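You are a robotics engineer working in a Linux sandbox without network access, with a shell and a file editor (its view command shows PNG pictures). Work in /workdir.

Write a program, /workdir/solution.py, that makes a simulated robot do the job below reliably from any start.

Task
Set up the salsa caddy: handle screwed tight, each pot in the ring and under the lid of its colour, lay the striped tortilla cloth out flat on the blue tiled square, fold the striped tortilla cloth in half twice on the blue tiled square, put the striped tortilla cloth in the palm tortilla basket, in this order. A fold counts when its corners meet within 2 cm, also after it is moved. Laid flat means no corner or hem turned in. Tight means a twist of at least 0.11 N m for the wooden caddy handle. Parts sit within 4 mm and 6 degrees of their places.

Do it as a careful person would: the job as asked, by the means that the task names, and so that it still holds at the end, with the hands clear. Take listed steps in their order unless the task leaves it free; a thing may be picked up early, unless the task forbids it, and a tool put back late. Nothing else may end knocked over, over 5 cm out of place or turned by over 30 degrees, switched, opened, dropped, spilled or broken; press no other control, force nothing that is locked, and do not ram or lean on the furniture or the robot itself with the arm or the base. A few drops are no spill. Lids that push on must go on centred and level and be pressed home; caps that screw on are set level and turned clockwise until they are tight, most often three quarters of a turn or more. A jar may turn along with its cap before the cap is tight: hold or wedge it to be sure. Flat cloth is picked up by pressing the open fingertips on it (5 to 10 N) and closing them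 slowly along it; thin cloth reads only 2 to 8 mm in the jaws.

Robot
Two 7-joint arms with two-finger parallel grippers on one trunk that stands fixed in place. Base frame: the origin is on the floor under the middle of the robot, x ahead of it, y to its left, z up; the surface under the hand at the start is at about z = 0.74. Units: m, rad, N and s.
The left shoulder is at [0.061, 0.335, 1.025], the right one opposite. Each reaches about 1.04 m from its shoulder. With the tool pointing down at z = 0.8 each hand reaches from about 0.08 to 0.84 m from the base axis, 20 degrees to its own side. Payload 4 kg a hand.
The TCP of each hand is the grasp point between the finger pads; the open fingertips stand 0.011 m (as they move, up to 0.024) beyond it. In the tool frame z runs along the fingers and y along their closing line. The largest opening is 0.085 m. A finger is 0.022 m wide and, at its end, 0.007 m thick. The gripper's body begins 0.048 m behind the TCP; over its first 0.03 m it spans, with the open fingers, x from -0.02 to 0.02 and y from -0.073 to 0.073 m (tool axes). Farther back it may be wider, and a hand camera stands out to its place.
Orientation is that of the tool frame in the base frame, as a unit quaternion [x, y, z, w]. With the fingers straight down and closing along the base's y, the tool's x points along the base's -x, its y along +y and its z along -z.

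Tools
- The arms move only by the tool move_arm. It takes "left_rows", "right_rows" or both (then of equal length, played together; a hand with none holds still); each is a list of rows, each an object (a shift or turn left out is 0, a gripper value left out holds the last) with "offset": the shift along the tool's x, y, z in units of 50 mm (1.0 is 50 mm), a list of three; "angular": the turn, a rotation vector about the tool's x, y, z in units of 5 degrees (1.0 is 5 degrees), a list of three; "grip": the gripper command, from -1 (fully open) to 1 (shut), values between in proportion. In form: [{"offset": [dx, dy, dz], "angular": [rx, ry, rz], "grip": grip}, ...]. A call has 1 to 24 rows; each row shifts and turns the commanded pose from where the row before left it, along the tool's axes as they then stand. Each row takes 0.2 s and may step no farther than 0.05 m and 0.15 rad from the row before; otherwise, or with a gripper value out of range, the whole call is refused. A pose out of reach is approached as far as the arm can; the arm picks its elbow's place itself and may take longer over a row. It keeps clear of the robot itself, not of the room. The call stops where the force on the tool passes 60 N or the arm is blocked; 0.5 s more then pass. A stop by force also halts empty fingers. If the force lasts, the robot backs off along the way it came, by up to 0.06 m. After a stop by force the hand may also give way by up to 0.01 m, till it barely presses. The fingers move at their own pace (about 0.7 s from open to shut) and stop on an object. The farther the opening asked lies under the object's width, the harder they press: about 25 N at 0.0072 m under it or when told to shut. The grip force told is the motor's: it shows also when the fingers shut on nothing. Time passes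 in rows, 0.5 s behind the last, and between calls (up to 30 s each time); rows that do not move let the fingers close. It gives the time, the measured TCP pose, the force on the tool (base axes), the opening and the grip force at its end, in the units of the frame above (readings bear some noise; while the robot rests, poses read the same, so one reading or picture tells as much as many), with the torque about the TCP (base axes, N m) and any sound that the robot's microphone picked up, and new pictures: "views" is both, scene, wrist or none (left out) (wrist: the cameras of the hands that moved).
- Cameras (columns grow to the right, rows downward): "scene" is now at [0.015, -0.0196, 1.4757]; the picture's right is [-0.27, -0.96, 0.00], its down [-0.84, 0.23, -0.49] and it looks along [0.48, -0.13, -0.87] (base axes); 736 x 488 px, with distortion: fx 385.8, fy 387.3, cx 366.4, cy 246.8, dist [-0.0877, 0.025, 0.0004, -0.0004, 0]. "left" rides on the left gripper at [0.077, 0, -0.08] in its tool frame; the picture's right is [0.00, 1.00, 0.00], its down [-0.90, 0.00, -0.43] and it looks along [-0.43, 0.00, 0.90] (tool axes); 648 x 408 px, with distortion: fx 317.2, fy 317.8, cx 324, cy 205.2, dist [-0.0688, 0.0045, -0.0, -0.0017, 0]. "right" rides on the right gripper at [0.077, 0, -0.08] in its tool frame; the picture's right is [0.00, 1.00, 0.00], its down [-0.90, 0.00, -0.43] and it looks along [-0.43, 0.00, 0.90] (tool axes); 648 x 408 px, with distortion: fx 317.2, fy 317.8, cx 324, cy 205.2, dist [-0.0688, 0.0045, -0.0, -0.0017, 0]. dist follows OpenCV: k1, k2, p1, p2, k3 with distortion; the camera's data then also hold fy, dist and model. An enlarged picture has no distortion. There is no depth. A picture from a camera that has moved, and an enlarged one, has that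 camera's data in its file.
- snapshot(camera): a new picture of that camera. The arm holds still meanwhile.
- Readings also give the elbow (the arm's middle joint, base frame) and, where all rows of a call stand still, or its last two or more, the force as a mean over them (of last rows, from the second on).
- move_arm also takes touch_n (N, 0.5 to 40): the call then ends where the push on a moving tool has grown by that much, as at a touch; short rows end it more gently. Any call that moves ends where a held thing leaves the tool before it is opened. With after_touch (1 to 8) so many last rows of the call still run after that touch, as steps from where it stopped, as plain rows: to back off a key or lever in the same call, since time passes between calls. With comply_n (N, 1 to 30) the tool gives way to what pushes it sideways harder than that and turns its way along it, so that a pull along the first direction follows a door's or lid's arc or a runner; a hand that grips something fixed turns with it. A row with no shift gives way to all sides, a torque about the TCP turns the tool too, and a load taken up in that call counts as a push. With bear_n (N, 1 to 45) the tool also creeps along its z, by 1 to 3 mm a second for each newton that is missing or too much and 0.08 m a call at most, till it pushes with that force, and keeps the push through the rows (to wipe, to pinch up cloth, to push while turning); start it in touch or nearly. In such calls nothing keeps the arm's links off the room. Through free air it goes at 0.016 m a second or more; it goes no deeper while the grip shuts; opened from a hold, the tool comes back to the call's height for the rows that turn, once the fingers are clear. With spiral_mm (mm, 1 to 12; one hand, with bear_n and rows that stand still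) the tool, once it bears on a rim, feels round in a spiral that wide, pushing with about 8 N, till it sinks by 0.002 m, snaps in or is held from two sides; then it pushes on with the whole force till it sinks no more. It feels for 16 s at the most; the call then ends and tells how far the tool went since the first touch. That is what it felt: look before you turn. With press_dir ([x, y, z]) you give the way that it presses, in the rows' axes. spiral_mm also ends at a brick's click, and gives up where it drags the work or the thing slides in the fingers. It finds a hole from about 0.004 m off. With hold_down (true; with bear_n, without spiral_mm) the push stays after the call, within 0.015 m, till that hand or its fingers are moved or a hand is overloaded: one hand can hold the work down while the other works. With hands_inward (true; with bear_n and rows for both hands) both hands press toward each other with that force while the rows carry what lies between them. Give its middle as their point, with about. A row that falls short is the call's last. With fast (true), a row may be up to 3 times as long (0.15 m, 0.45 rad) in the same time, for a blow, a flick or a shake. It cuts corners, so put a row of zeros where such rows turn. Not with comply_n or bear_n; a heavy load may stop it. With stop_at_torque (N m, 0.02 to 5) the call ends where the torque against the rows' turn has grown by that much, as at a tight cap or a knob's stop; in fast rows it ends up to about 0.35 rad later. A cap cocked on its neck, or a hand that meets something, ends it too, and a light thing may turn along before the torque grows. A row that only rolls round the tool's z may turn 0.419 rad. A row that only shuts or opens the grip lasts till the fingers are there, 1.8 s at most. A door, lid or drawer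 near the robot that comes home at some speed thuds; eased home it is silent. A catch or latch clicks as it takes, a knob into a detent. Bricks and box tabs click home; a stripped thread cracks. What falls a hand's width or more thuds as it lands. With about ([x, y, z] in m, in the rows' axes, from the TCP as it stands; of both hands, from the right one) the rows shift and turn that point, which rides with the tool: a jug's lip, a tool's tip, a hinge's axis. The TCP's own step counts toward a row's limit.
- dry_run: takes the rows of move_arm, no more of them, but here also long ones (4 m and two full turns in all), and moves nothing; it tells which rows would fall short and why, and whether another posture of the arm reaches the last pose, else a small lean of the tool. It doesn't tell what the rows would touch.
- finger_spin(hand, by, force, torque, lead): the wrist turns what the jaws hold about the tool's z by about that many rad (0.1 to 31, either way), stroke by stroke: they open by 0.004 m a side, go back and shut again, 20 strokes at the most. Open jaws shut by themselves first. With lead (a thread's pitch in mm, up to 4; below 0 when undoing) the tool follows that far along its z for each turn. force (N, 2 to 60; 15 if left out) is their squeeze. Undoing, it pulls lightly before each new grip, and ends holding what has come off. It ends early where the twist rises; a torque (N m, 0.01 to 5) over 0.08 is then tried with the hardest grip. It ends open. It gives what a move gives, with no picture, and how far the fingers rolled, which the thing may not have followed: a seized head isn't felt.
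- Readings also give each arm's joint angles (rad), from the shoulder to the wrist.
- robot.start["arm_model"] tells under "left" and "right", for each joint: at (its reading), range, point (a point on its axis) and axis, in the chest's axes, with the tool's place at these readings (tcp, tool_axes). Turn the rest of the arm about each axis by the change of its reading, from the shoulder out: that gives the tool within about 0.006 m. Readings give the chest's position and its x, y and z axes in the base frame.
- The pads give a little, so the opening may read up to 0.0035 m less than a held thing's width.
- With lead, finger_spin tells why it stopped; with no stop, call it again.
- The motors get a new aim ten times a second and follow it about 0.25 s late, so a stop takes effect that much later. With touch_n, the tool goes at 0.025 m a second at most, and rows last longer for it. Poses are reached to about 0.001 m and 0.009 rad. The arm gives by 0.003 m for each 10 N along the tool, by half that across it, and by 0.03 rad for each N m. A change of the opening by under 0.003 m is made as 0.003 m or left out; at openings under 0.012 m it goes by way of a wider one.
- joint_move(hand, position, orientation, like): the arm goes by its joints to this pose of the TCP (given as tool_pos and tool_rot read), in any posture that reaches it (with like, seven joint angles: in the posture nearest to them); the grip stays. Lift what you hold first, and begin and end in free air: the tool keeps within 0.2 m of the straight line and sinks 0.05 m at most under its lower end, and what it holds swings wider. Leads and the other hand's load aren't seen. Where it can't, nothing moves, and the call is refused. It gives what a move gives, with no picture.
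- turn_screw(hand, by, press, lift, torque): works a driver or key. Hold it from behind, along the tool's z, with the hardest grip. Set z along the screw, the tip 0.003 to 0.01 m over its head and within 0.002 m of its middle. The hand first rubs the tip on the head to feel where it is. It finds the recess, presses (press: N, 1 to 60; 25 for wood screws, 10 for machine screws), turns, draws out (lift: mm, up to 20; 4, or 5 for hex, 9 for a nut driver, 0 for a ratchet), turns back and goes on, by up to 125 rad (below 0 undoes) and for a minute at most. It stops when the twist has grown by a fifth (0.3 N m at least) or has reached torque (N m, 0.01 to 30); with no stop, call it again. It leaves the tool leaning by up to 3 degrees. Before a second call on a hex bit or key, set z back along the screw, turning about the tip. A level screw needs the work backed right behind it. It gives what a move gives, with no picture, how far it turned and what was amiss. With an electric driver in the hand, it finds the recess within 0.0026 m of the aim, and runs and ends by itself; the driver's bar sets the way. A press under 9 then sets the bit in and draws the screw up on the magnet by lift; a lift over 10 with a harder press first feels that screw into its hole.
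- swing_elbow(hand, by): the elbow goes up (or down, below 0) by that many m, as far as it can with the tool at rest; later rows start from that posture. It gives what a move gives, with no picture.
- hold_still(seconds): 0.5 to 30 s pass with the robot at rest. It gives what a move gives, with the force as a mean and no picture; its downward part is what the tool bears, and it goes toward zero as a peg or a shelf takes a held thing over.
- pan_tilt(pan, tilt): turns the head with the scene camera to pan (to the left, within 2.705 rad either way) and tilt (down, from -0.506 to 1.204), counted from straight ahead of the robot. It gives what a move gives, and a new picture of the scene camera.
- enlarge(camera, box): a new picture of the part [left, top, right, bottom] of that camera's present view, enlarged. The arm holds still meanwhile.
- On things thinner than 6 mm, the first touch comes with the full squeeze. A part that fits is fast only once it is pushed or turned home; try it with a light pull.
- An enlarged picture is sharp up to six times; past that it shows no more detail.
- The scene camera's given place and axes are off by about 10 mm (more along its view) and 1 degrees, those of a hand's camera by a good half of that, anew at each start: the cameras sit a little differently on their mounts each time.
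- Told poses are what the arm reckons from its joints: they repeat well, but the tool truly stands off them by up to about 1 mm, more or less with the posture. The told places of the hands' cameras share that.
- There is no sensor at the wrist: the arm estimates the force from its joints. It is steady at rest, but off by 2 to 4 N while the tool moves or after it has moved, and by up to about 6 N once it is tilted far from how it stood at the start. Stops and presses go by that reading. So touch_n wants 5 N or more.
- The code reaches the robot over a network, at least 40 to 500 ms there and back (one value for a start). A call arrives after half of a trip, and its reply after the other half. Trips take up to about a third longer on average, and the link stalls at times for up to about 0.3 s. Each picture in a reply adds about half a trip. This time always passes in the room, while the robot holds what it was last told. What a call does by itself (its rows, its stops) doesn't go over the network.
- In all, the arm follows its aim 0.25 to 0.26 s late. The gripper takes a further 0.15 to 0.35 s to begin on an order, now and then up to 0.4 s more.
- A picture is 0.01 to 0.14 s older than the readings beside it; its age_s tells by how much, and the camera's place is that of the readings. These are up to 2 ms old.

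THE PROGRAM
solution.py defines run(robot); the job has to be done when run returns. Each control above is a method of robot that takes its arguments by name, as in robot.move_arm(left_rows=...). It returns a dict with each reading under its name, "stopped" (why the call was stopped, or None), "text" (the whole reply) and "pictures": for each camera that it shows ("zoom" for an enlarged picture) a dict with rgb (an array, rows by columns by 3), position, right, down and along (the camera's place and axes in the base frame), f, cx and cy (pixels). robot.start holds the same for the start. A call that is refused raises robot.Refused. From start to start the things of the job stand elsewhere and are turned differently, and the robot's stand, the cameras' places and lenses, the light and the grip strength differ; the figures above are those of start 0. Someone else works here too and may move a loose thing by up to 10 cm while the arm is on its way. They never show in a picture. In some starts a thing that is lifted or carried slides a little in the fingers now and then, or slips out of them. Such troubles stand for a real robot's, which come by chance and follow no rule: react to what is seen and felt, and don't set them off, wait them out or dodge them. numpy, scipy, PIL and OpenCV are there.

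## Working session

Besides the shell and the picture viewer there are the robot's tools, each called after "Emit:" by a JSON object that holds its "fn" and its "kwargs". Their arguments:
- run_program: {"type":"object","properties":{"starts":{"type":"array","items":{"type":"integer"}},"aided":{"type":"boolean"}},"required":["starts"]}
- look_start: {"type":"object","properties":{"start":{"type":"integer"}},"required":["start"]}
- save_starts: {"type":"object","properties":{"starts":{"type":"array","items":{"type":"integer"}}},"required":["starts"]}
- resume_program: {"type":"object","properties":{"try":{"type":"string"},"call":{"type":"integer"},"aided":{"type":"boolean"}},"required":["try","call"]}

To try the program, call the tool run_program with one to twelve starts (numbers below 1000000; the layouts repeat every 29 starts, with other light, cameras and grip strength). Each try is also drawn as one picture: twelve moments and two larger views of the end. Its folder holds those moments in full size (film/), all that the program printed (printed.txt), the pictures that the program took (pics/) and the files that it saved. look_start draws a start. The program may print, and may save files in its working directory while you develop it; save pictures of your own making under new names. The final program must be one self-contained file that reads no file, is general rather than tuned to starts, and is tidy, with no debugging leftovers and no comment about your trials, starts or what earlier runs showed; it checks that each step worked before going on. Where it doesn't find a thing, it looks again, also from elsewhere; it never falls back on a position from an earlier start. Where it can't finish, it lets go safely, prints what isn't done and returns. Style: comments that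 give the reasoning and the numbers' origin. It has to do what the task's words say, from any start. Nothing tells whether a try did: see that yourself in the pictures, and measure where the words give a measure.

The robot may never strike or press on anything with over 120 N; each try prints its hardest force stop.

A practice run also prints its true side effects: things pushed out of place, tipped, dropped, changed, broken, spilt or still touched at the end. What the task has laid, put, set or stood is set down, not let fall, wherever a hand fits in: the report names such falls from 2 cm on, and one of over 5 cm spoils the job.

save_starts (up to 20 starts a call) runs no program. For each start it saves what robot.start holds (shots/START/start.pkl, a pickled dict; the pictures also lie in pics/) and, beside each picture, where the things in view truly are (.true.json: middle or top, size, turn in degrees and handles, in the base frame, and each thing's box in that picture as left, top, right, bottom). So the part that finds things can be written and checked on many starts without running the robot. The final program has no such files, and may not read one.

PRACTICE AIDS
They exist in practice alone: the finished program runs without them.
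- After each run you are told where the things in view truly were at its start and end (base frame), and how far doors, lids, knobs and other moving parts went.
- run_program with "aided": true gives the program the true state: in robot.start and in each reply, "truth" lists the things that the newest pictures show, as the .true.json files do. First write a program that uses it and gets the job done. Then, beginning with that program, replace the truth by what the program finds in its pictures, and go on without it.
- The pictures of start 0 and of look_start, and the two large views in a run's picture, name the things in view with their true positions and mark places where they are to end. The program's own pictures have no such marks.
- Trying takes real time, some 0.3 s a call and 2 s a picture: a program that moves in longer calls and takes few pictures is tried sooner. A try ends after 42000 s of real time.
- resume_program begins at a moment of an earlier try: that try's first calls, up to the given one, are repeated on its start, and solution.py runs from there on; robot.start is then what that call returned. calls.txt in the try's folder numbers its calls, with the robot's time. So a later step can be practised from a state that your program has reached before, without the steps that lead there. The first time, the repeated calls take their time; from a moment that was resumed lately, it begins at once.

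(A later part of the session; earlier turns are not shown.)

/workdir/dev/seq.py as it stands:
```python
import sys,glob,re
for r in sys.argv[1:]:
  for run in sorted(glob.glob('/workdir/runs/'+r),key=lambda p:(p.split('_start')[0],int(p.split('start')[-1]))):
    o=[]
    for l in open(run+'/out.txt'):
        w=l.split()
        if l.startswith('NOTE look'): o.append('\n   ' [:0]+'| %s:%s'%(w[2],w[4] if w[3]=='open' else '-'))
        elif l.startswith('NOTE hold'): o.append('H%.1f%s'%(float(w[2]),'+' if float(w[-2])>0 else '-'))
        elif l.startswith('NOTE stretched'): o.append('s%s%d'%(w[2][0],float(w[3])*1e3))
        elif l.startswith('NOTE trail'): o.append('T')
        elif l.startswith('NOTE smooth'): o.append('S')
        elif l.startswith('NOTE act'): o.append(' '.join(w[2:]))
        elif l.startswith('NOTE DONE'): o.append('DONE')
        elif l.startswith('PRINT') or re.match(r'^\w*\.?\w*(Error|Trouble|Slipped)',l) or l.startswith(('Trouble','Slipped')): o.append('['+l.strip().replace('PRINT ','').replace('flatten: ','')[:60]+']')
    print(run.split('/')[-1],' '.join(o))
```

Emit:
{"fn": "run_program", "kwargs": {"starts": [174,175,176,177,178,179,180,181,182,183,184,185], "aided": true}}

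```text
start 174: the program ran to its end; ended at 1468 s after 551 calls; force stops 0; side effects: tortilla cloth is still touched; picture: runs/079_start174/film.png
truly, at the start (base frame, m): stone caddy base middle [0.563, -0.408, 0.756], turned 4.0 degrees; red salsa pot middle [0.414, -0.244, 0.761], turned 5.0 degrees; red pot lid middle [0.285, -0.439, 0.763], turned -90.0 degrees; green salsa pot middle [0.365, -0.439, 0.769], turned -90.0 degrees; green pot lid middle [0.275, -0.551, 0.763], turned -85.0 degrees; white cream pot middle [0.365, -0.517, 0.769], turned -90.0 degrees; white pot lid middle [0.285, -0.361, 0.763], turned -90.0 degrees; wooden caddy handle middle [0.355, -0.595, 0.81], turned -90.0 degrees; striped tortilla cloth middle [0.601, 0.256, 0.756], its own corners [[0.724, 0.293, 0.741], [0.649, 0.309, 0.747], [0.539, 0.191, 0.741], [0.668, 0.25, 0.782]], 25% lying open; blue tiled square top [0.415, -0.12, 0.74], turned 90.0 degrees; tortilla basket top [0.35, 0.185, 0.745], turned -90.0 degrees; palm tortilla basket middle [0.35, 0.185, 0.76], turned -90.0 degrees; purple prep board middle [0.325, -0.475, 0.744], turned -90.0 degrees; caddy leaflet middle [0.804, -0.155, 0.873], turned -94.0 degrees
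truly, at the end (base frame, m): stone caddy base middle [0.554, -0.428, 0.756], turned 4.0 degrees; red salsa pot middle [0.55, -0.364, 0.779], turned -11.0 degrees; red pot lid middle [0.551, -0.364, 0.809], turned -68.0 degrees; green salsa pot middle [0.501, -0.464, 0.779], turned -108.0 degrees; green pot lid middle [0.503, -0.464, 0.809], turned -59.0 degrees; white cream pot middle [0.613, -0.456, 0.779], turned -72.0 degrees; white pot lid middle [0.612, -0.455, 0.809], turned -97.0 degrees; wooden caddy handle middle [0.554, -0.428, 0.82], turned -55.0 degrees; striped tortilla cloth middle [0.448, -0.12, 0.748], its own corners [[0.382, -0.159, 0.741], [0.499, -0.054, 0.741], [0.505, 0.005, 0.751], [0.503, -0.253, 0.741]], 41% lying open; blue tiled square top [0.415, -0.12, 0.74], turned 90.0 degrees; tortilla basket top [0.35, 0.185, 0.745], turned -90.0 degrees; palm tortilla basket middle [0.35, 0.185, 0.76], turned -90.0 degrees; purple prep board middle [0.325, -0.475, 0.744], turned -90.0 degrees; caddy leaflet middle [0.804, -0.155, 0.873], turned -94.0 degrees

start 175: the program ran to its end; ended at 1523 s after 669 calls; force stops 0; side effects: none; picture: runs/079_start175/film.png
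truly, at the start (base frame, m): stone caddy base middle [0.604, -0.282, 0.756], turned -3.0 degrees; red salsa pot middle [0.434, -0.078, 0.761], turned 110.0 degrees; red pot lid middle [0.337, -0.29, 0.763], turned -90.0 degrees; green salsa pot middle [0.417, -0.29, 0.769], turned -90.0 degrees; green pot lid middle [0.336, -0.416, 0.763], turned -102.0 degrees; white cream pot middle [0.418, -0.368, 0.769], turned -90.0 degrees; white pot lid middle [0.335, -0.157, 0.759], turned 162.0 degrees; wooden caddy handle middle [0.408, -0.446, 0.81], turned -90.0 degrees; striped tortilla cloth middle [0.663, 0.351, 0.757], its own corners [[0.782, 0.315, 0.76], [0.719, 0.388, 0.741], [0.617, 0.327, 0.741], [0.693, 0.313, 0.763]], 20% lying open; blue tiled square top [0.465, 0.03, 0.74], turned 90.0 degrees; tortilla basket top [0.4, 0.335, 0.745], turned -90.0 degrees; palm tortilla basket middle [0.4, 0.335, 0.76], turned -90.0 degrees; purple prep board middle [0.378, -0.326, 0.744], turned -90.0 degrees
truly, at the end (base frame, m): stone caddy base middle [0.604, -0.282, 0.756], turned -3.0 degrees; red salsa pot middle [0.607, -0.217, 0.779], turned 87.0 degrees; red pot lid middle [0.607, -0.218, 0.809], turned -57.0 degrees; green salsa pot middle [0.547, -0.311, 0.779], turned -122.0 degrees; green pot lid middle [0.549, -0.31, 0.809], turned -111.0 degrees; white cream pot middle [0.657, -0.317, 0.779], turned -73.0 degrees; white pot lid middle [0.656, -0.316, 0.809], turned 139.0 degrees; wooden caddy handle middle [0.604, -0.282, 0.82], turned -61.0 degrees; striped tortilla cloth middle [0.486, 0.086, 0.743], its own corners [[0.315, 0.196, 0.742], [0.595, 0.252, 0.741], [0.646, -0.004, 0.75], [0.388, -0.077, 0.75]], 92% lying open; blue tiled square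 top [0.465, 0.03, 0.74], turned 90.0 degrees; tortilla basket top [0.4, 0.335, 0.745], turned -90.0 degrees; caddy leaflet middle [0.864, 0.064, 0.873], turned -99.0 degrees; palm tortilla basket middle [0.4, 0.335, 0.76], turned -90.0 degrees; purple prep board middle [0.378, -0.326, 0.744], turned -90.0 degrees

start 176: the program ran to its end; ended at 1366 s after 598 calls; force stops 0; side effects: none; picture: runs/079_start176/film.png
truly, at the start (base frame, m): stone caddy base middle [0.68, -0.2, 0.756], turned -94.0 degrees; red salsa pot middle [0.507, -0.11, 0.761], turned -75.0 degrees; red pot lid middle [0.435, -0.289, 0.763], turned -90.0 degrees; green salsa pot middle [0.515, -0.289, 0.769], turned -90.0 degrees; green pot lid middle [0.425, -0.444, 0.763], turned 145.0 degrees; white cream pot middle [0.515, -0.367, 0.769], turned -90.0 degrees; white pot lid middle [0.435, -0.211, 0.763], turned -90.0 degrees; wooden caddy handle middle [0.505, -0.445, 0.81], turned -90.0 degrees; striped tortilla cloth middle [0.771, 0.461, 0.759], its own corners [[0.881, 0.42, 0.748], [0.832, 0.488, 0.741], [0.751, 0.454, 0.775], [0.818, 0.415, 0.77]], 18% lying open; blue tiled square top [0.565, 0.03, 0.74], turned 90.0 degrees; tortilla basket top [0.481, 0.368, 0.745], turned -86.0 degrees; palm tortilla basket middle [0.481, 0.368, 0.76], turned -86.0 degrees; purple prep board middle [0.475, -0.325, 0.744], turned -90.0 degrees
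truly, at the end (base frame, m): stone caddy base middle [0.68, -0.244, 0.756], turned -94.0 degrees; red salsa pot middle [0.744, -0.249, 0.779], turned -94.0 degrees; green salsa pot middle [0.652, -0.187, 0.779], turned -93.0 degrees; green pot lid middle [0.651, -0.186, 0.809], turned 175.0 degrees; white cream pot middle [0.645, -0.298, 0.779], turned -83.0 degrees; white pot lid middle [0.646, -0.298, 0.809], turned -105.0 degrees; wooden caddy handle middle [0.68, -0.244, 0.82], turned -60.0 degrees; striped tortilla cloth middle [0.566, 0.03, 0.742], its own corners [[0.43, 0.181, 0.741], [0.698, 0.154, 0.754], [0.707, -0.119, 0.742], [0.441, -0.084, 0.741]], 92% lying open; blue tiled square top [0.565, 0.03, 0.74], turned 90.0 degrees; tortilla basket top [0.463, 0.413, 0.745], turned -90.0 degrees; palm tortilla basket middle [0.463, 0.413, 0.76], turned -90.0 degrees; purple prep board middle [0.475, -0.325, 0.744], turned -90.0 degrees

start 177: the program ran to its end; ended at 348 s after 202 calls; force stops 0; side effects: none; picture: runs/079_start177/film.png
truly, at the start (base frame, m): stone caddy base middle [0.649, -0.348, 0.756], turned 90.0 degrees; red salsa pot middle [0.471, -0.078, 0.761], turned 161.0 degrees; red pot lid middle [0.385, -0.339, 0.763], turned -90.0 degrees; green salsa pot middle [0.465, -0.339, 0.769], turned -90.0 degrees; green pot lid middle [0.359, -0.446, 0.763], turned 170.0 degrees; white cream pot middle [0.465, -0.417, 0.769], turned -90.0 degrees; white pot lid middle [0.385, -0.261, 0.763], turned -90.0 degrees; wooden caddy handle middle [0.455, -0.495, 0.81], turned -90.0 degrees; striped tortilla cloth middle [0.701, 0.341, 0.756], its own corners [[0.821, 0.386, 0.741], [0.744, 0.399, 0.747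], [0.66, 0.312, 0.741], [0.761, 0.293, 0.741]], 24% lying open; blue tiled square top [0.515, -0.02, 0.74], turned 90.0 degrees; tortilla basket top [0.445, 0.29, 0.745], turned -88.0 degrees; purple prep board middle [0.425, -0.375, 0.744], turned -90.0 degrees; palm tortilla basket middle [0.445, 0.29, 0.76], turned -88.0 degrees
truly, at the end (base frame, m): stone caddy base middle [0.649, -0.348, 0.756], turned 90.0 degrees; red salsa pot middle [0.471, -0.078, 0.761], turned 161.0 degrees; red pot lid middle [0.385, -0.339, 0.763], turned -90.0 degrees; green salsa pot middle [0.465, -0.339, 0.769], turned -90.0 degrees; green pot lid middle [0.359, -0.446, 0.763], turned 170.0 degrees; white cream pot middle [0.465, -0.417, 0.769], turned -90.0 degrees; white pot lid middle [0.385, -0.261, 0.763], turned -90.0 degrees; wooden caddy handle middle [0.645, -0.338, 0.776], turned -96.0 degrees; striped tortilla cloth middle [0.701, 0.341, 0.756], its own corners [[0.821, 0.386, 0.741], [0.744, 0.399, 0.747], [0.66, 0.312, 0.741], [0.761, 0.293, 0.741]], 24% lying open; blue tiled square top [0.515, -0.02, 0.74], turned 90.0 degrees; tortilla basket top [0.445, 0.29, 0.745], turned -88.0 degrees; purple prep board middle [0.425, -0.375, 0.744], turned -90.0 degrees; palm tortilla basket middle [0.445, 0.29, 0.76], turned -88.0 degrees

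start 178: the program ran to its end; ended at 1427 s after 595 calls; force stops 0; side effects: tortilla cloth is still touched; picture: runs/079_start178/film.png
truly, at the start (base frame, m): stone caddy base middle [0.673, -0.262, 0.756], turned -93.0 degrees; red salsa pot middle [0.548, -0.076, 0.761], turned -137.0 degrees; red pot lid middle [0.435, -0.289, 0.763], turned -90.0 degrees; green salsa pot middle [0.515, -0.289, 0.769], turned -90.0 degrees; green pot lid middle [0.428, -0.444, 0.763], turned -164.0 degrees; white cream pot middle [0.515, -0.367, 0.769], turned -90.0 degrees; white pot lid middle [0.435, -0.211, 0.763], turned -90.0 degrees; wooden caddy handle middle [0.505, -0.445, 0.81], turned -90.0 degrees; striped tortilla cloth middle [0.747, 0.412, 0.755], its own corners [[0.855, 0.372, 0.742], [0.818, 0.455, 0.744], [0.673, 0.36, 0.741], [0.771, 0.385, 0.757]], 23% lying open; blue tiled square top [0.565, 0.03, 0.74], turned 90.0 degrees; tortilla basket top [0.481, 0.359, 0.745], turned -85.0 degrees; palm tortilla basket middle [0.481, 0.359, 0.76], turned -85.0 degrees; purple prep board middle [0.475, -0.325, 0.744], turned -90.0 degrees
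truly, at the end (base frame, m): stone caddy base middle [0.673, -0.262, 0.756], turned -93.0 degrees; red salsa pot middle [0.737, -0.265, 0.779], turned -153.0 degrees; red pot lid middle [0.737, -0.264, 0.809], turned -93.0 degrees; green salsa pot middle [0.644, -0.205, 0.779], turned -36.0 degrees; green pot lid middle [0.645, -0.204, 0.809], turned -134.0 degrees; white cream pot middle [0.639, -0.316, 0.779], turned -82.0 degrees; white pot lid middle [0.638, -0.316, 0.809], turned -104.0 degrees; wooden caddy handle middle [0.673, -0.262, 0.82], turned -68.0 degrees; striped tortilla cloth middle [0.567, 0.031, 0.745], its own corners [[0.427, 0.164, 0.748], [0.448, -0.092, 0.745], [0.653, -0.108, 0.753], [0.635, 0.16, 0.74]], 70% lying open; blue tiled square top [0.565, 0.03, 0.74], turned 90.0 degrees; tortilla basket top [0.481, 0.359, 0.745], turned -85.0 degrees; palm tortilla basket middle [0.481, 0.359, 0.76], turned -85.0 degrees; purple prep board middle [0.475, -0.325, 0.744], turned -90.0 degrees; caddy leaflet middle [0.953, -0.016, 0.873], turned -99.0 degrees

start 179: the program ran to its end; ended at 1384 s after 583 calls; force stops 0; side effects: none; picture: runs/079_start179/film.png
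truly, at the start (base frame, m): stone caddy base middle [0.745, -0.329, 0.756], turned -86.0 degrees; red salsa pot middle [0.615, -0.142, 0.761], turned 25.0 degrees; red pot lid middle [0.48, -0.326, 0.763], turned -86.0 degrees; green salsa pot middle [0.578, -0.29, 0.769], turned 48.0 degrees; green pot lid middle [0.455, -0.417, 0.763], turned -131.0 degrees; white cream pot middle [0.465, -0.509, 0.769], turned -179.0 degrees; white pot lid middle [0.475, -0.248, 0.763], turned -86.0 degrees; wooden caddy handle middle [0.56, -0.477, 0.81], turned -86.0 degrees; striped tortilla cloth middle [0.824, 0.321, 0.756], its own corners [[0.946, 0.318, 0.755], [0.868, 0.375, 0.747], [0.75, 0.266, 0.741], [0.849, 0.29, 0.744]], 23% lying open; blue tiled square top [0.615, -0.02, 0.74], turned 90.0 degrees; tortilla basket top [0.54, 0.318, 0.745], turned -85.0 degrees; purple prep board middle [0.522, -0.359, 0.744], turned -86.0 degrees; palm tortilla basket middle [0.54, 0.318, 0.76], turned -85.0 degrees
truly, at the end (base frame, m): stone caddy base middle [0.704, -0.347, 0.756], turned -86.0 degrees; red salsa pot middle [0.768, -0.342, 0.779], turned 4.0 degrees; red pot lid middle [0.766, -0.342, 0.809], turned -88.0 degrees; green salsa pot middle [0.668, -0.294, 0.779], turned 41.0 degrees; green pot lid middle [0.668, -0.293, 0.809], turned -115.0 degrees; white cream pot middle [0.676, -0.404, 0.779], turned -162.0 degrees; white pot lid middle [0.678, -0.405, 0.809], turned -105.0 degrees; wooden caddy handle middle [0.704, -0.347, 0.82], turned -66.0 degrees; striped tortilla cloth middle [0.617, -0.017, 0.743], its own corners [[0.771, 0.042, 0.742], [0.485, 0.061, 0.741], [0.467, 0.052, 0.742], [0.744, 0.029, 0.741]], 49% lying open; blue tiled square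 top [0.615, -0.02, 0.74], turned 90.0 degrees; tortilla basket top [0.54, 0.318, 0.745], turned -85.0 degrees; purple prep board middle [0.523, -0.359, 0.744], turned -86.0 degrees; palm tortilla basket middle [0.54, 0.318, 0.76], turned -85.0 degrees

start 180: the program ran to its end; ended at 1455 s after 629 calls; force stops 0; side effects: tortilla cloth is still touched; picture: runs/079_start180/film.png
truly, at the start (base frame, m): stone caddy base middle [0.603, -0.3, 0.756], turned -169.0 degrees; red salsa pot middle [0.396, -0.087, 0.761], turned 53.0 degrees; red pot lid middle [0.329, -0.331, 0.763], turned -89.0 degrees; green salsa pot middle [0.41, -0.37, 0.769], turned 140.0 degrees; green pot lid middle [0.308, -0.41, 0.763], turned 105.0 degrees; white cream pot middle [0.293, -0.492, 0.769], turned 97.0 degrees; white pot lid middle [0.328, -0.253, 0.763], turned -89.0 degrees; wooden caddy handle middle [0.401, -0.486, 0.81], turned -89.0 degrees; striped tortilla cloth middle [0.677, 0.381, 0.754], its own corners [[0.802, 0.398, 0.741], [0.739, 0.428, 0.741], [0.614, 0.321, 0.741], [0.71, 0.312, 0.74]], 26% lying open; blue tiled square top [0.465, -0.02, 0.74], turned 90.0 degrees; tortilla basket top [0.398, 0.31, 0.745], turned -89.0 degrees; palm tortilla basket middle [0.398, 0.31, 0.76], turned -89.0 degrees; purple prep board middle [0.369, -0.366, 0.744], turned -89.0 degrees
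truly, at the end (base frame, m): stone caddy base middle [0.581, -0.325, 0.756], turned -169.0 degrees; red salsa pot middle [0.593, -0.388, 0.779], turned 10.0 degrees; red pot lid middle [0.593, -0.387, 0.809], turned -90.0 degrees; green salsa pot middle [0.629, -0.282, 0.779], turned 151.0 degrees; green pot lid middle [0.63, -0.281, 0.809], turned 128.0 degrees; white cream pot middle [0.52, -0.304, 0.779], turned 159.0 degrees; white pot lid middle [0.52, -0.302, 0.809], turned -73.0 degrees; wooden caddy handle middle [0.581, -0.325, 0.82], turned -54.0 degrees; striped tortilla cloth middle [0.512, -0.025, 0.748], its own corners [[0.372, 0.026, 0.741], [0.612, 0.106, 0.743], [0.577, -0.145, 0.76], [0.599, -0.102, 0.741]], 49% lying open; blue tiled square top [0.465, -0.02, 0.74], turned 90.0 degrees; tortilla basket top [0.398, 0.31, 0.745], turned -89.0 degrees; palm tortilla basket middle [0.398, 0.31, 0.76], turned -89.0 degrees; caddy leaflet middle [0.869, -0.139, 0.873], turned -98.0 degrees; purple prep board middle [0.369, -0.366, 0.744], turned -89.0 degrees

start 181: the program ran to its end; ended at 1353 s after 547 calls; force stops 0; side effects: none; picture: runs/079_start181/film.png
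truly, at the start (base frame, m): stone caddy base middle [0.635, -0.27, 0.756], turned -90.0 degrees; red salsa pot middle [0.478, -0.111, 0.765], turned 63.0 degrees; red pot lid middle [0.382, -0.252, 0.763], turned -88.0 degrees; green salsa pot middle [0.485, -0.252, 0.769], turned 15.0 degrees; green pot lid middle [0.362, -0.364, 0.763], turned -2.0 degrees; white cream pot middle [0.465, -0.327, 0.769], turned -88.0 degrees; white pot lid middle [0.379, -0.174, 0.763], turned -88.0 degrees; wooden caddy handle middle [0.457, -0.405, 0.81], turned -88.0 degrees; striped tortilla cloth middle [0.751, 0.426, 0.755], its own corners [[0.87, 0.376, 0.759], [0.821, 0.457, 0.742], [0.704, 0.438, 0.754], [0.786, 0.36, 0.741]], 26% lying open; blue tiled square top [0.515, 0.03, 0.74], turned 90.0 degrees; tortilla basket top [0.425, 0.353, 0.745], turned -88.0 degrees; palm tortilla basket middle [0.425, 0.353, 0.76], turned -88.0 degrees; purple prep board middle [0.423, -0.286, 0.744], turned -88.0 degrees
truly, at the end (base frame, m): stone caddy base middle [0.635, -0.27, 0.756], turned -90.0 degrees; red salsa pot middle [0.699, -0.27, 0.779], turned -27.0 degrees; red pot lid middle [0.698, -0.271, 0.809], turned -96.0 degrees; green salsa pot middle [0.603, -0.214, 0.779], turned 10.0 degrees; green pot lid middle [0.603, -0.213, 0.809], turned 16.0 degrees; white cream pot middle [0.603, -0.326, 0.779], turned -88.0 degrees; white pot lid middle [0.604, -0.327, 0.809], turned -113.0 degrees; wooden caddy handle middle [0.635, -0.27, 0.82], turned -69.0 degrees; striped tortilla cloth middle [0.429, 0.355, 0.749], its own corners [[0.357, 0.42, 0.751], [0.359, 0.42, 0.746], [0.359, 0.424, 0.749], [0.356, 0.421, 0.75]], 26% lying open; blue tiled square top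 [0.515, 0.03, 0.74], turned 90.0 degrees; tortilla basket top [0.425, 0.353, 0.745], turned -88.0 degrees; palm tortilla basket middle [0.425, 0.353, 0.76], turned -88.0 degrees; purple prep board middle [0.423, -0.286, 0.744], turned -88.0 degrees

start 182: the program ran to its end; ended at 1518 s after 582 calls; force stops 0; side effects: none; picture: runs/079_start182/film.png
truly, at the start (base frame, m): stone caddy base middle [0.637, -0.367, 0.756], turned -7.0 degrees; red salsa pot middle [0.423, -0.16, 0.766], turned 4.0 degrees; red pot lid middle [0.299, -0.345, 0.763], turned 1.0 degrees; green salsa pot middle [0.415, -0.289, 0.769], turned -90.0 degrees; green pot lid middle [0.327, -0.442, 0.763], turned 98.0 degrees; white cream pot middle [0.415, -0.367, 0.769], turned -90.0 degrees; white pot lid middle [0.335, -0.166, 0.761], turned -10.0 degrees; wooden caddy handle middle [0.405, -0.445, 0.81], turned -90.0 degrees; striped tortilla cloth middle [0.662, 0.361, 0.757], its own corners [[0.783, 0.338, 0.747], [0.729, 0.413, 0.741], [0.598, 0.288, 0.741], [0.707, 0.346, 0.761]], 24% lying open; blue tiled square top [0.465, 0.03, 0.74], turned 90.0 degrees; tortilla basket top [0.374, 0.336, 0.745], turned -92.0 degrees; palm tortilla basket middle [0.374, 0.336, 0.76], turned -92.0 degrees; purple prep board middle [0.375, -0.325, 0.744], turned -90.0 degrees; caddy leaflet middle [0.851, 0.068, 0.873], turned -84.0 degrees
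truly, at the end (base frame, m): stone caddy base middle [0.637, -0.367, 0.756], turned -7.0 degrees; red salsa pot middle [0.645, -0.304, 0.779], turned -8.0 degrees; red pot lid middle [0.645, -0.303, 0.809], turned 8.0 degrees; green salsa pot middle [0.578, -0.392, 0.779], turned -129.0 degrees; green pot lid middle [0.58, -0.392, 0.809], turned 90.0 degrees; white cream pot middle [0.688, -0.406, 0.779], turned -92.0 degrees; white pot lid middle [0.687, -0.405, 0.809], turned -50.0 degrees; wooden caddy handle middle [0.637, -0.367, 0.82], turned -76.0 degrees; striped tortilla cloth middle [0.468, 0.029, 0.741], its own corners [[0.318, -0.116, 0.745], [0.335, 0.157, 0.741], [0.616, 0.18, 0.744], [0.615, -0.117, 0.741]], 97% lying open; blue tiled square top [0.465, 0.03, 0.74], turned 90.0 degrees; tortilla basket top [0.374, 0.336, 0.745], turned -92.0 degrees; caddy leaflet middle [0.851, 0.068, 0.873], turned -84.0 degrees; palm tortilla basket middle [0.374, 0.336, 0.76], turned -92.0 degrees; purple prep board middle [0.375, -0.325, 0.744], turned -90.0 degrees

start 183: the program ran to its end; ended at 1415 s after 614 calls; force stops 0; side effects: none; picture: runs/079_start183/film.png
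truly, at the start (base frame, m): stone caddy base middle [0.689, -0.219, 0.756], turned 89.0 degrees; red salsa pot middle [0.515, -0.211, 0.769], turned -90.0 degrees; red pot lid middle [0.437, -0.248, 0.763], turned -86.0 degrees; green salsa pot middle [0.515, -0.289, 0.769], turned -90.0 degrees; green pot lid middle [0.406, -0.4, 0.763], turned -44.0 degrees; white cream pot middle [0.497, -0.364, 0.769], turned -177.0 degrees; white pot lid middle [0.431, -0.109, 0.755], turned -148.0 degrees; wooden caddy handle middle [0.505, -0.445, 0.81], turned -90.0 degrees; striped tortilla cloth middle [0.774, 0.368, 0.757], its own corners [[0.893, 0.327, 0.741], [0.848, 0.385, 0.745], [0.715, 0.363, 0.741], [0.762, 0.285, 0.741]], 25% lying open; blue tiled square top [0.565, 0.03, 0.74], turned 90.0 degrees; tortilla basket top [0.498, 0.349, 0.745], turned -88.0 degrees; palm tortilla basket middle [0.498, 0.349, 0.76], turned -88.0 degrees; purple prep board middle [0.475, -0.325, 0.744], turned -90.0 degrees
truly, at the end (base frame, m): stone caddy base middle [0.688, -0.263, 0.756], turned 89.0 degrees; red salsa pot middle [0.625, -0.262, 0.779], turned -70.0 degrees; red pot lid middle [0.625, -0.26, 0.809], turned -63.0 degrees; green salsa pot middle [0.72, -0.319, 0.779], turned -88.0 degrees; green pot lid middle [0.721, -0.319, 0.809], turned -30.0 degrees; white cream pot middle [0.722, -0.209, 0.779], turned -163.0 degrees; white pot lid middle [0.722, -0.209, 0.809], turned -167.0 degrees; wooden caddy handle middle [0.688, -0.263, 0.82], turned -61.0 degrees; striped tortilla cloth middle [0.565, 0.032, 0.743], its own corners [[0.416, 0.097, 0.743], [0.709, 0.098, 0.741], [0.713, 0.102, 0.745], [0.421, 0.103, 0.741]], 50% lying open; blue tiled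 square top [0.565, 0.03, 0.74], turned 90.0 degrees; tortilla basket top [0.498, 0.349, 0.745], turned -88.0 degrees; caddy leaflet middle [0.963, -0.097, 0.873], turned -93.0 degrees; purple prep board middle [0.475, -0.325, 0.744], turned -90.0 degrees; palm tortilla basket middle [0.498, 0.349, 0.76], turned -88.0 degrees

start 184: the program ran to its end; ended at 1376 s after 595 calls; force stops 0; side effects: none; picture: runs/079_start184/film.png
truly, at the start (base frame, m): stone caddy base middle [0.56, -0.316, 0.756], turned 8.0 degrees; red salsa pot middle [0.432, -0.148, 0.761], turned 47.0 degrees; red pot lid middle [0.29, -0.412, 0.763], turned -86.0 degrees; green salsa pot middle [0.37, -0.406, 0.769], turned -86.0 degrees; green pot lid middle [0.271, -0.554, 0.763], turned -158.0 degrees; white cream pot middle [0.39, -0.488, 0.769], turned -41.0 degrees; white pot lid middle [0.279, -0.292, 0.762], turned -8.0 degrees; wooden caddy handle middle [0.371, -0.562, 0.81], turned -86.0 degrees; striped tortilla cloth middle [0.598, 0.279, 0.758], its own corners [[0.713, 0.284, 0.743], [0.653, 0.317, 0.745], [0.547, 0.268, 0.741], [0.651, 0.256, 0.765]], 20% lying open; blue tiled square top [0.415, -0.07, 0.74], turned 90.0 degrees; tortilla basket top [0.351, 0.239, 0.745], turned -91.0 degrees; palm tortilla basket middle [0.351, 0.239, 0.76], turned -91.0 degrees; purple prep board middle [0.333, -0.445, 0.744], turned -86.0 degrees; caddy leaflet middle [0.815, -0.189, 0.873], turned -81.0 degrees
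truly, at the end (base frame, m): stone caddy base middle [0.56, -0.36, 0.756], turned 8.0 degrees; red salsa pot middle [0.551, -0.296, 0.779], turned 22.0 degrees; red pot lid middle [0.551, -0.297, 0.809], turned -65.0 degrees; green salsa pot middle [0.51, -0.399, 0.779], turned -105.0 degrees; green pot lid middle [0.512, -0.399, 0.809], turned -126.0 degrees; white cream pot middle [0.619, -0.383, 0.779], turned -20.0 degrees; white pot lid middle [0.618, -0.383, 0.809], turned -22.0 degrees; wooden caddy handle middle [0.56, -0.36, 0.82], turned -37.0 degrees; striped tortilla cloth middle [0.392, -0.054, 0.745], its own corners [[0.333, 0.028, 0.741], [0.322, 0.01, 0.741], [0.322, 0.018, 0.745], [0.321, 0.016, 0.746]], 26% lying open; blue tiled square top [0.415, -0.07, 0.74], turned 90.0 degrees; tortilla basket top [0.351, 0.239, 0.745], turned -91.0 degrees; palm tortilla basket middle [0.351, 0.239, 0.76], turned -91.0 degrees; purple prep board middle [0.333, -0.445, 0.744], turned -86.0 degrees; caddy leaflet middle [0.815, -0.189, 0.873], turned -81.0 degrees

start 185: the program ran to its end; ended at 1447 s after 561 calls; force stops 0; side effects: none; picture: runs/079_start185/film.png
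truly, at the start (base frame, m): stone caddy base middle [0.689, -0.319, 0.756], turned -80.0 degrees; red salsa pot middle [0.468, -0.051, 0.761], turned -46.0 degrees; red pot lid middle [0.52, -0.365, 0.763], turned -87.0 degrees; green salsa pot middle [0.515, -0.289, 0.769], turned -90.0 degrees; green pot lid middle [0.435, -0.367, 0.763], turned -90.0 degrees; white cream pot middle [0.442, -0.469, 0.769], turned -15.0 degrees; white pot lid middle [0.43, -0.187, 0.763], turned -113.0 degrees; wooden caddy handle middle [0.505, -0.445, 0.81], turned -90.0 degrees; striped tortilla cloth middle [0.776, 0.362, 0.756], its own corners [[0.89, 0.332, 0.741], [0.832, 0.399, 0.746], [0.713, 0.331, 0.741], [0.824, 0.343, 0.762]], 19% lying open; blue tiled square top [0.565, 0.03, 0.74], turned 90.0 degrees; tortilla basket top [0.5, 0.353, 0.745], turned -93.0 degrees; purple prep board middle [0.475, -0.325, 0.744], turned -90.0 degrees; palm tortilla basket middle [0.5, 0.353, 0.76], turned -93.0 degrees
truly, at the end (base frame, m): stone caddy base middle [0.689, -0.319, 0.756], turned -80.0 degrees; red salsa pot middle [0.752, -0.308, 0.779], turned -73.0 degrees; red pot lid middle [0.752, -0.308, 0.809], turned -78.0 degrees; green salsa pot middle [0.648, -0.27, 0.779], turned -91.0 degrees; green pot lid middle [0.649, -0.27, 0.809], turned -81.0 degrees; white cream pot middle [0.667, -0.378, 0.779], turned 3.0 degrees; white pot lid middle [0.666, -0.378, 0.809], turned -135.0 degrees; wooden caddy handle middle [0.689, -0.319, 0.82], turned -75.0 degrees; striped tortilla cloth middle [0.564, 0.03, 0.742], its own corners [[0.414, -0.112, 0.742], [0.424, 0.167, 0.741], [0.712, 0.177, 0.741], [0.692, -0.104, 0.741]], 97% lying open; blue tiled square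 top [0.565, 0.03, 0.74], turned 90.0 degrees; tortilla basket top [0.5, 0.353, 0.745], turned -93.0 degrees; caddy leaflet middle [0.958, 0.029, 0.873], turned -99.0 degrees; palm tortilla basket middle [0.5, 0.353, 0.76], turned -93.0 degrees; purple prep board middle [0.475, -0.325, 0.744], turned -90.0 degrees
```

```bash
cd /workdir/dev; python3 seq.py '079*'; python3 folds.py '079*'
```

```text
079_start174 CADDY@684 | 1:- | 2:0.26 H0.5- H0.5+ sF229 | 3:0.45 H1.3- sT208 | 4:0.50 H1.4+ sF230 | 5:0.86 S1:89 | 6:0.92 S2:14 | 7:0.92 H1.5- sT205 | 8:0.79 S2:72 | 9:0.80 H1.6+ | 10:0.91 S1:46 | 11:0.93 S2:21 | 12:0.97 | 13:0.51 | 14:0.27 [do: the corners do not meet after fold 2] | 15:0.27 H0.7- sT90 | 16:0.25 H0.5+ sT82 | 17:0.31 H0.6- sT170 | 18:0.37 H0.6- sT189 | 19:0.36 H0.6+ sT199 [TimeoutError] END 258
079_start175 [place: stopped in row 6 (right hand): the held thing left th] [place: the white lid is no longer where it was seen] [place: the white lid did not go into its seat] CADDY@776 | 1:0.03 | 2:0.27 H0.5+ sT218 | 3:0.35 H0.9- sT146 | 4:0.56 H1.4+ sT209 | 5:0.88 S1:49 | 6:0.92 S3:24 | 7:0.93 S0:15 | 8:0.95 H1.5+ | 9:0.91 S0:42 | 10:0.97 S2:15 | 11:0.97 | 12:0.50 | 13:0.26 [do: the corners do not meet after fold 2] | 14:0.26 H0.8+ sT82 | 15:0.38 H0.4- sT209 | 16:0.40 H0.6- | 17:0.39 H1.0+ sT210 | 18:0.78 H1.0- sT197 | 19:0.79 S3:50 | 20:0.90 S2:37 | 21:0.93 S0:23 | 22:0.96 U3.1:21(33,27) END 389
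079_start176 CADDY@556 | 1:- | 2:0.26 H0.4+ H0.2- H0.2- sT137 | 3:0.48 H0.9+ sT185 | 4:0.72 H1.1- sT181 | 5:0.71 H1.1+ sT212 | 6:0.82 S2:78 [a pose was out of reach] | 7:0.83 S0:40 | 8:0.93 U3.0:32(32,64) [a pose was out of reach] | 9:0.93 U3.1:32(33,64) | 10:0.88 H1.3- sF226 | 11:0.94 U3.0:34(46,56) [a pose was out of reach] | 12:0.94 U3.1:34(46,56) [stopped in row 16 (left hand): the arm was blocked (hand on ] | 13:0.85 H1.3+ sT207 | 14:0.78 S1:87 | 15:0.78 S3:42 | 16:0.77 H1.5+ sT213 | 17:0.87 U1.0:35(39,57) [stopped in row 4 (right hand): the arm was blocked; the comm] | 18:0.78 S1:79 | 19:0.89 U3.1:27(55,75)x U3.0:27(55,75) | 20:0.88 U1.1:29(35,47) | 21:0.86 H1.6+ sF229 | 22:0.82 H1.0- sT194 END 408
079_start177 [mount_handle: the handle was not seen standing] [mount_handle: the handle was not seen standing] [mount_handle: the handle was not seen standing] [mount_handle: the handle was not seen standing] [Not done: handle, red pot, green pot, white pot, red lid, gr] DONE END 177
079_start178 CADDY@565 | 1:- | 2:0.34 H0.7- sF231 | 3:0.40 H0.8+ [a pinch got no cloth] | 4:0.40 H0.7+ sT94 | 5:0.45 H1.2+ sT191 | 6:0.94 S1:24 | 7:0.96 S3:14 | 8:0.97 | 9:0.50 | 10:0.27 [do: the corners do not meet after fold 2] | 11:0.26 H0.6- sT69 | 12:0.50 H1.0+ | 13:0.50 H0.9- H0.8+ | 14:0.51 H1.0+ | 15:0.97 S2:18 | 16:0.98 | 17:0.51 [do: the corners do not meet after fold 1] | 18:0.51 H1.1+ | 19:0.37 H1.0- | 20:0.47 H1.0+ | 21:0.64 H1.2+ [a pinch got no cloth] | 22:0.63 H1.4+ sT212 [TimeoutError] END 354
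079_start179 CADDY@581 | 1:0.03 | 2:0.28 H0.5- sF226 | 3:0.77 H1.1- sT208 | 4:0.80 S3:97 | 5:0.81 S0:24 | 6:0.82 S1:15 | 7:0.86 H1.5+ | 8:0.98 | 9:0.50 | 10:0.28 [do: the corners do not meet after fold 2] | 11:0.28 H1.1- sT93 | 12:0.41 H0.7+ sF230 | 13:0.39 H0.9- sT101 | 14:0.52 H0.7+ sF230 | 15:0.89 U2.0:37(51,56) | 16:0.78 H1.0- sT180 | 17:0.77 H0.8- sT185 | 18:0.81 S2:54 | 19:0.94 S0:27 | 20:0.97 S3:20 | 21:0.97 | 22:0.49 [do: the corners do not meet after fold 1] END 304
079_start180 [place: the red lid did not go into its seat] CADDY@677 | 1:- | 2:0.31 H0.9- sT118 | 3:0.63 H1.1+ sT212 | 4:0.96 S2:22 | 5:0.98 | 6:0.51 | 7:0.27 [do: the corners do not meet after fold 2] | 8:0.27 H0.7- sT82 | 9:0.49 H1.4+ | 10:0.48 H1.1+ | 11:0.52 H1.4- | 12:0.62 H1.2- | 13:0.82 S0:59 | 14:0.89 S2:53 | 15:0.96 S3:21 | 16:0.97 | 17:0.50 | 18:0.27 [do: the corners do not meet after fold 2] | 19:0.27 H1.0+ sT84 | 20:0.32 H0.5- sT191 | 21:0.43 H0.9+ sT176 | 22:0.47 H0.9+ [TimeoutError] END 268
079_start181 CADDY@628 | 1:- | 2:0.25 H0.4+ sT124 | 3:0.52 H1.4+ sT215 | 4:0.87 S0:52 | 5:0.97 S2:15 | 6:0.98 S1:16 | 7:0.98 | 8:0.51 [do: the corners do not meet after fold 1] | 9:0.51 H1.3+ | 10:0.48 H1.1+ | 11:0.54 H1.3- sF230 | 12:0.85 S2:52 | 13:0.95 S0:19 | 14:0.98 | 15:0.50 [do: the corners do not meet after fold 1] | 16:0.51 H1.0+ | 17:0.97 | 18:0.50 | 19:0.26 | 20:0.08 | 21:0.25 DONE END 5
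079_start182 CADDY@761 | 1:0.03 | 2:0.32 H0.5+ sF232 | 3:0.40 H0.7- H0.7- H0.5- sF231 | 4:0.42 H1.2+ sT202 | 5:0.73 H0.9- sT175 | 6:0.73 H1.4+ | 7:0.95 S1:30 | 8:0.97 S2:17 | 9:0.97 U2.0:13(13,21) | 10:0.94 S2:44 | 11:0.97 S3:45 | 12:0.98 S1:21 | 13:0.99 U2.1:12(13,14) | 14:0.96 S1:52x S2:19x S0:14 | 15:0.97 H1.5+ | 16:0.96 S0:28 | 17:0.97 S1:16 | 18:0.99 U1.0:11(11,16) | 19:0.94 S1:37x S0:31x S2:18 | 20:0.97 U1.1:13(14,15) | 21:0.93 S0:50 | 22:0.98 S3:35 END 420
079_start183 [place: the white lid did not go into its seat] CADDY@644 | 1:0.03 | 2:0.31 H0.9+ [stopped in row 24 (left hand): the arm was blocked (arm near] | 3:0.32 H0.8+ [stopped in row 24 (left hand): the arm was blocked (arm near] | 4:0.32 H0.8+ [stopped in row 24 (left hand): the arm was blocked (arm near] | 5:0.32 H0.8+ [stopped in row 24 (left hand): the arm was blocked (arm near] | 6:0.32 T | 7:0.42 H0.6- sT121 | 8:0.80 H1.4+ sT197 | 9:0.97 S1:20 | 10:0.99 | 11:0.50 | 12:0.32 [do: the corners do not meet after fold 2] | 13:0.32 H0.8- [the cloth slipped out of the fingers] | 14:0.38 H0.5+ [a pinch got no cloth] | 15:0.38 H1.0+ sT154 | 16:0.36 H0.8+ sT137 | 17:0.50 H1.1+ sT165 | 18:0.87 S2:53x S3:26 | 19:0.89 S0:20 | 20:0.95 H1.5- | 21:0.97 S3:14 | 22:0.97 END 297
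079_start184 CADDY@596 | 1:- | 2:0.27 H0.6- H0.5- [a pinch got no cloth] | 3:0.27 H0.5- [a pinch got no cloth] | 4:0.27 H0.7+ sF229 | 5:0.49 H1.0- sT216 | 6:0.81 S3:75 | 7:0.83 S1:39 | 8:0.84 H1.5+ | 9:0.96 S2:16x S1:14 | 10:0.98 | 11:0.50 | 12:0.27 [do: the corners do not meet after fold 2] | 13:0.27 H0.7+ sT80 | 14:0.32 H0.3- sF231 | 15:0.33 H0.3+ sF227 | 16:0.40 H0.5+ sT185 | 17:0.82 S0:60x S3:33 | 18:0.93 S1:22 | 19:0.96 S2:20x H1.5+ sF227 | 20:0.96 S1:17 | 21:0.98 | 22:0.50 END 21
079_start185 CADDY@640 | 1:- | 2:0.26 H0.3- sT99 | 3:0.43 H0.6+ sF231 | 4:0.46 H1.0- sT173 | 5:0.68 H1.2+ | 6:0.91 U1.0:29(52,58) | 7:0.77 H1.3+ sT206 | 8:0.92 S1:42 | 9:0.93 S2:27 | 10:0.95 S0:27 | 11:0.97 S3:17 | 12:0.97 U0.0:14(15,14) [stopped in row 9 (right hand): the arm was blocked; the comm] | 13:0.91 S0:33 | 14:0.95 S1:25 | 15:0.96 S2:14 | 16:0.95 U2.1:16(21,18) | 17:0.91 S1:48x S2:32x S0:23 [a pose was out of reach] | 18:0.91 S3:15x U2.0:15(48,18) | 19:0.86 S2:48 | 20:0.93 S0:23 | 21:0.94 S1:18 | 22:0.96 H1.4+ END 415
079:174 z10 F1 28 a-b(  7,-28) d-c(  9,  3) | F2  43 a-b( -3,-27) d-c( 23, 13) ab-cd( -9,-16) [2.8, 2.8]
079:175 z 6 F1 18 a-b(  7,  8) d-c(  8, 17) | F2  26 a-b( 18, 20) d-c( 17, 14) ab-cd(  4, -5) [3.2, 2.0]
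079:178 z 2 F1 23 a-b(  6,-23) d-c(  8,  8) | F2  72 a-b( 17,-61) d-c( 20, 16) ab-cd( -2,-34) [2.9, 4.0]
079:178 z 3 F1 32 a-b( 16,-26) d-c( 23,  9)
079:179 z 1 F1 15 a-b(-12,  9) d-c( -2,  1) | F2  28 a-b( 19,  7) d-c( 10, 11) ab-cd( 10,  5) [2.0, 2.9]
079:179 z 9 F1 29 a-b( 27, 13) d-c( 18,  9)
079:180 z 2 F1 31 a-b( 10,-29) d-c( 11,  7) | F2  44 a-b( -6,-26) d-c( 23,  8) ab-cd(-14,-16) [2.7, 4.0]
079:180 z 5 F1 26 a-b(  8,-25) d-c( 13,  5) | F2  27 a-b( -3,-16) d-c( 23, 15) ab-cd(-12,  8) [2.7, 2.1]
079:181 z 4 F1 34 a-b( 14,-31) d-c( 17,  5)
079:181 z 3 F1 29 a-b( 23,-17) d-c( 22, 19)
079:181 z11 F1 16 a-b( -8, 14) d-c( -3,  2) | F2  28 a-b( 22,-13) d-c(  1, -1) ab-cd( 14, -6) [2.4, 2.7] | B   5 a-b(  0, -4) d-c(  1, -1) ab-cd(  2,  2)
079:183 z 1 F1  7 a-b(  4,  5) d-c(  5,  5) | F2 117 a-b(-13,103) d-c( 54,101) ab-cd( 38,  0) [1.6, 3.2]
079:184 z 5 F1 14 a-b( -1,  2) d-c(  8, 12) | F2  38 a-b( 18, 10) d-c(  2,  2) ab-cd(-18,-20) [2.3, 2.3]
079:184 z 8 F1 13 a-b(  2, 13) d-c(  1,  3)
```

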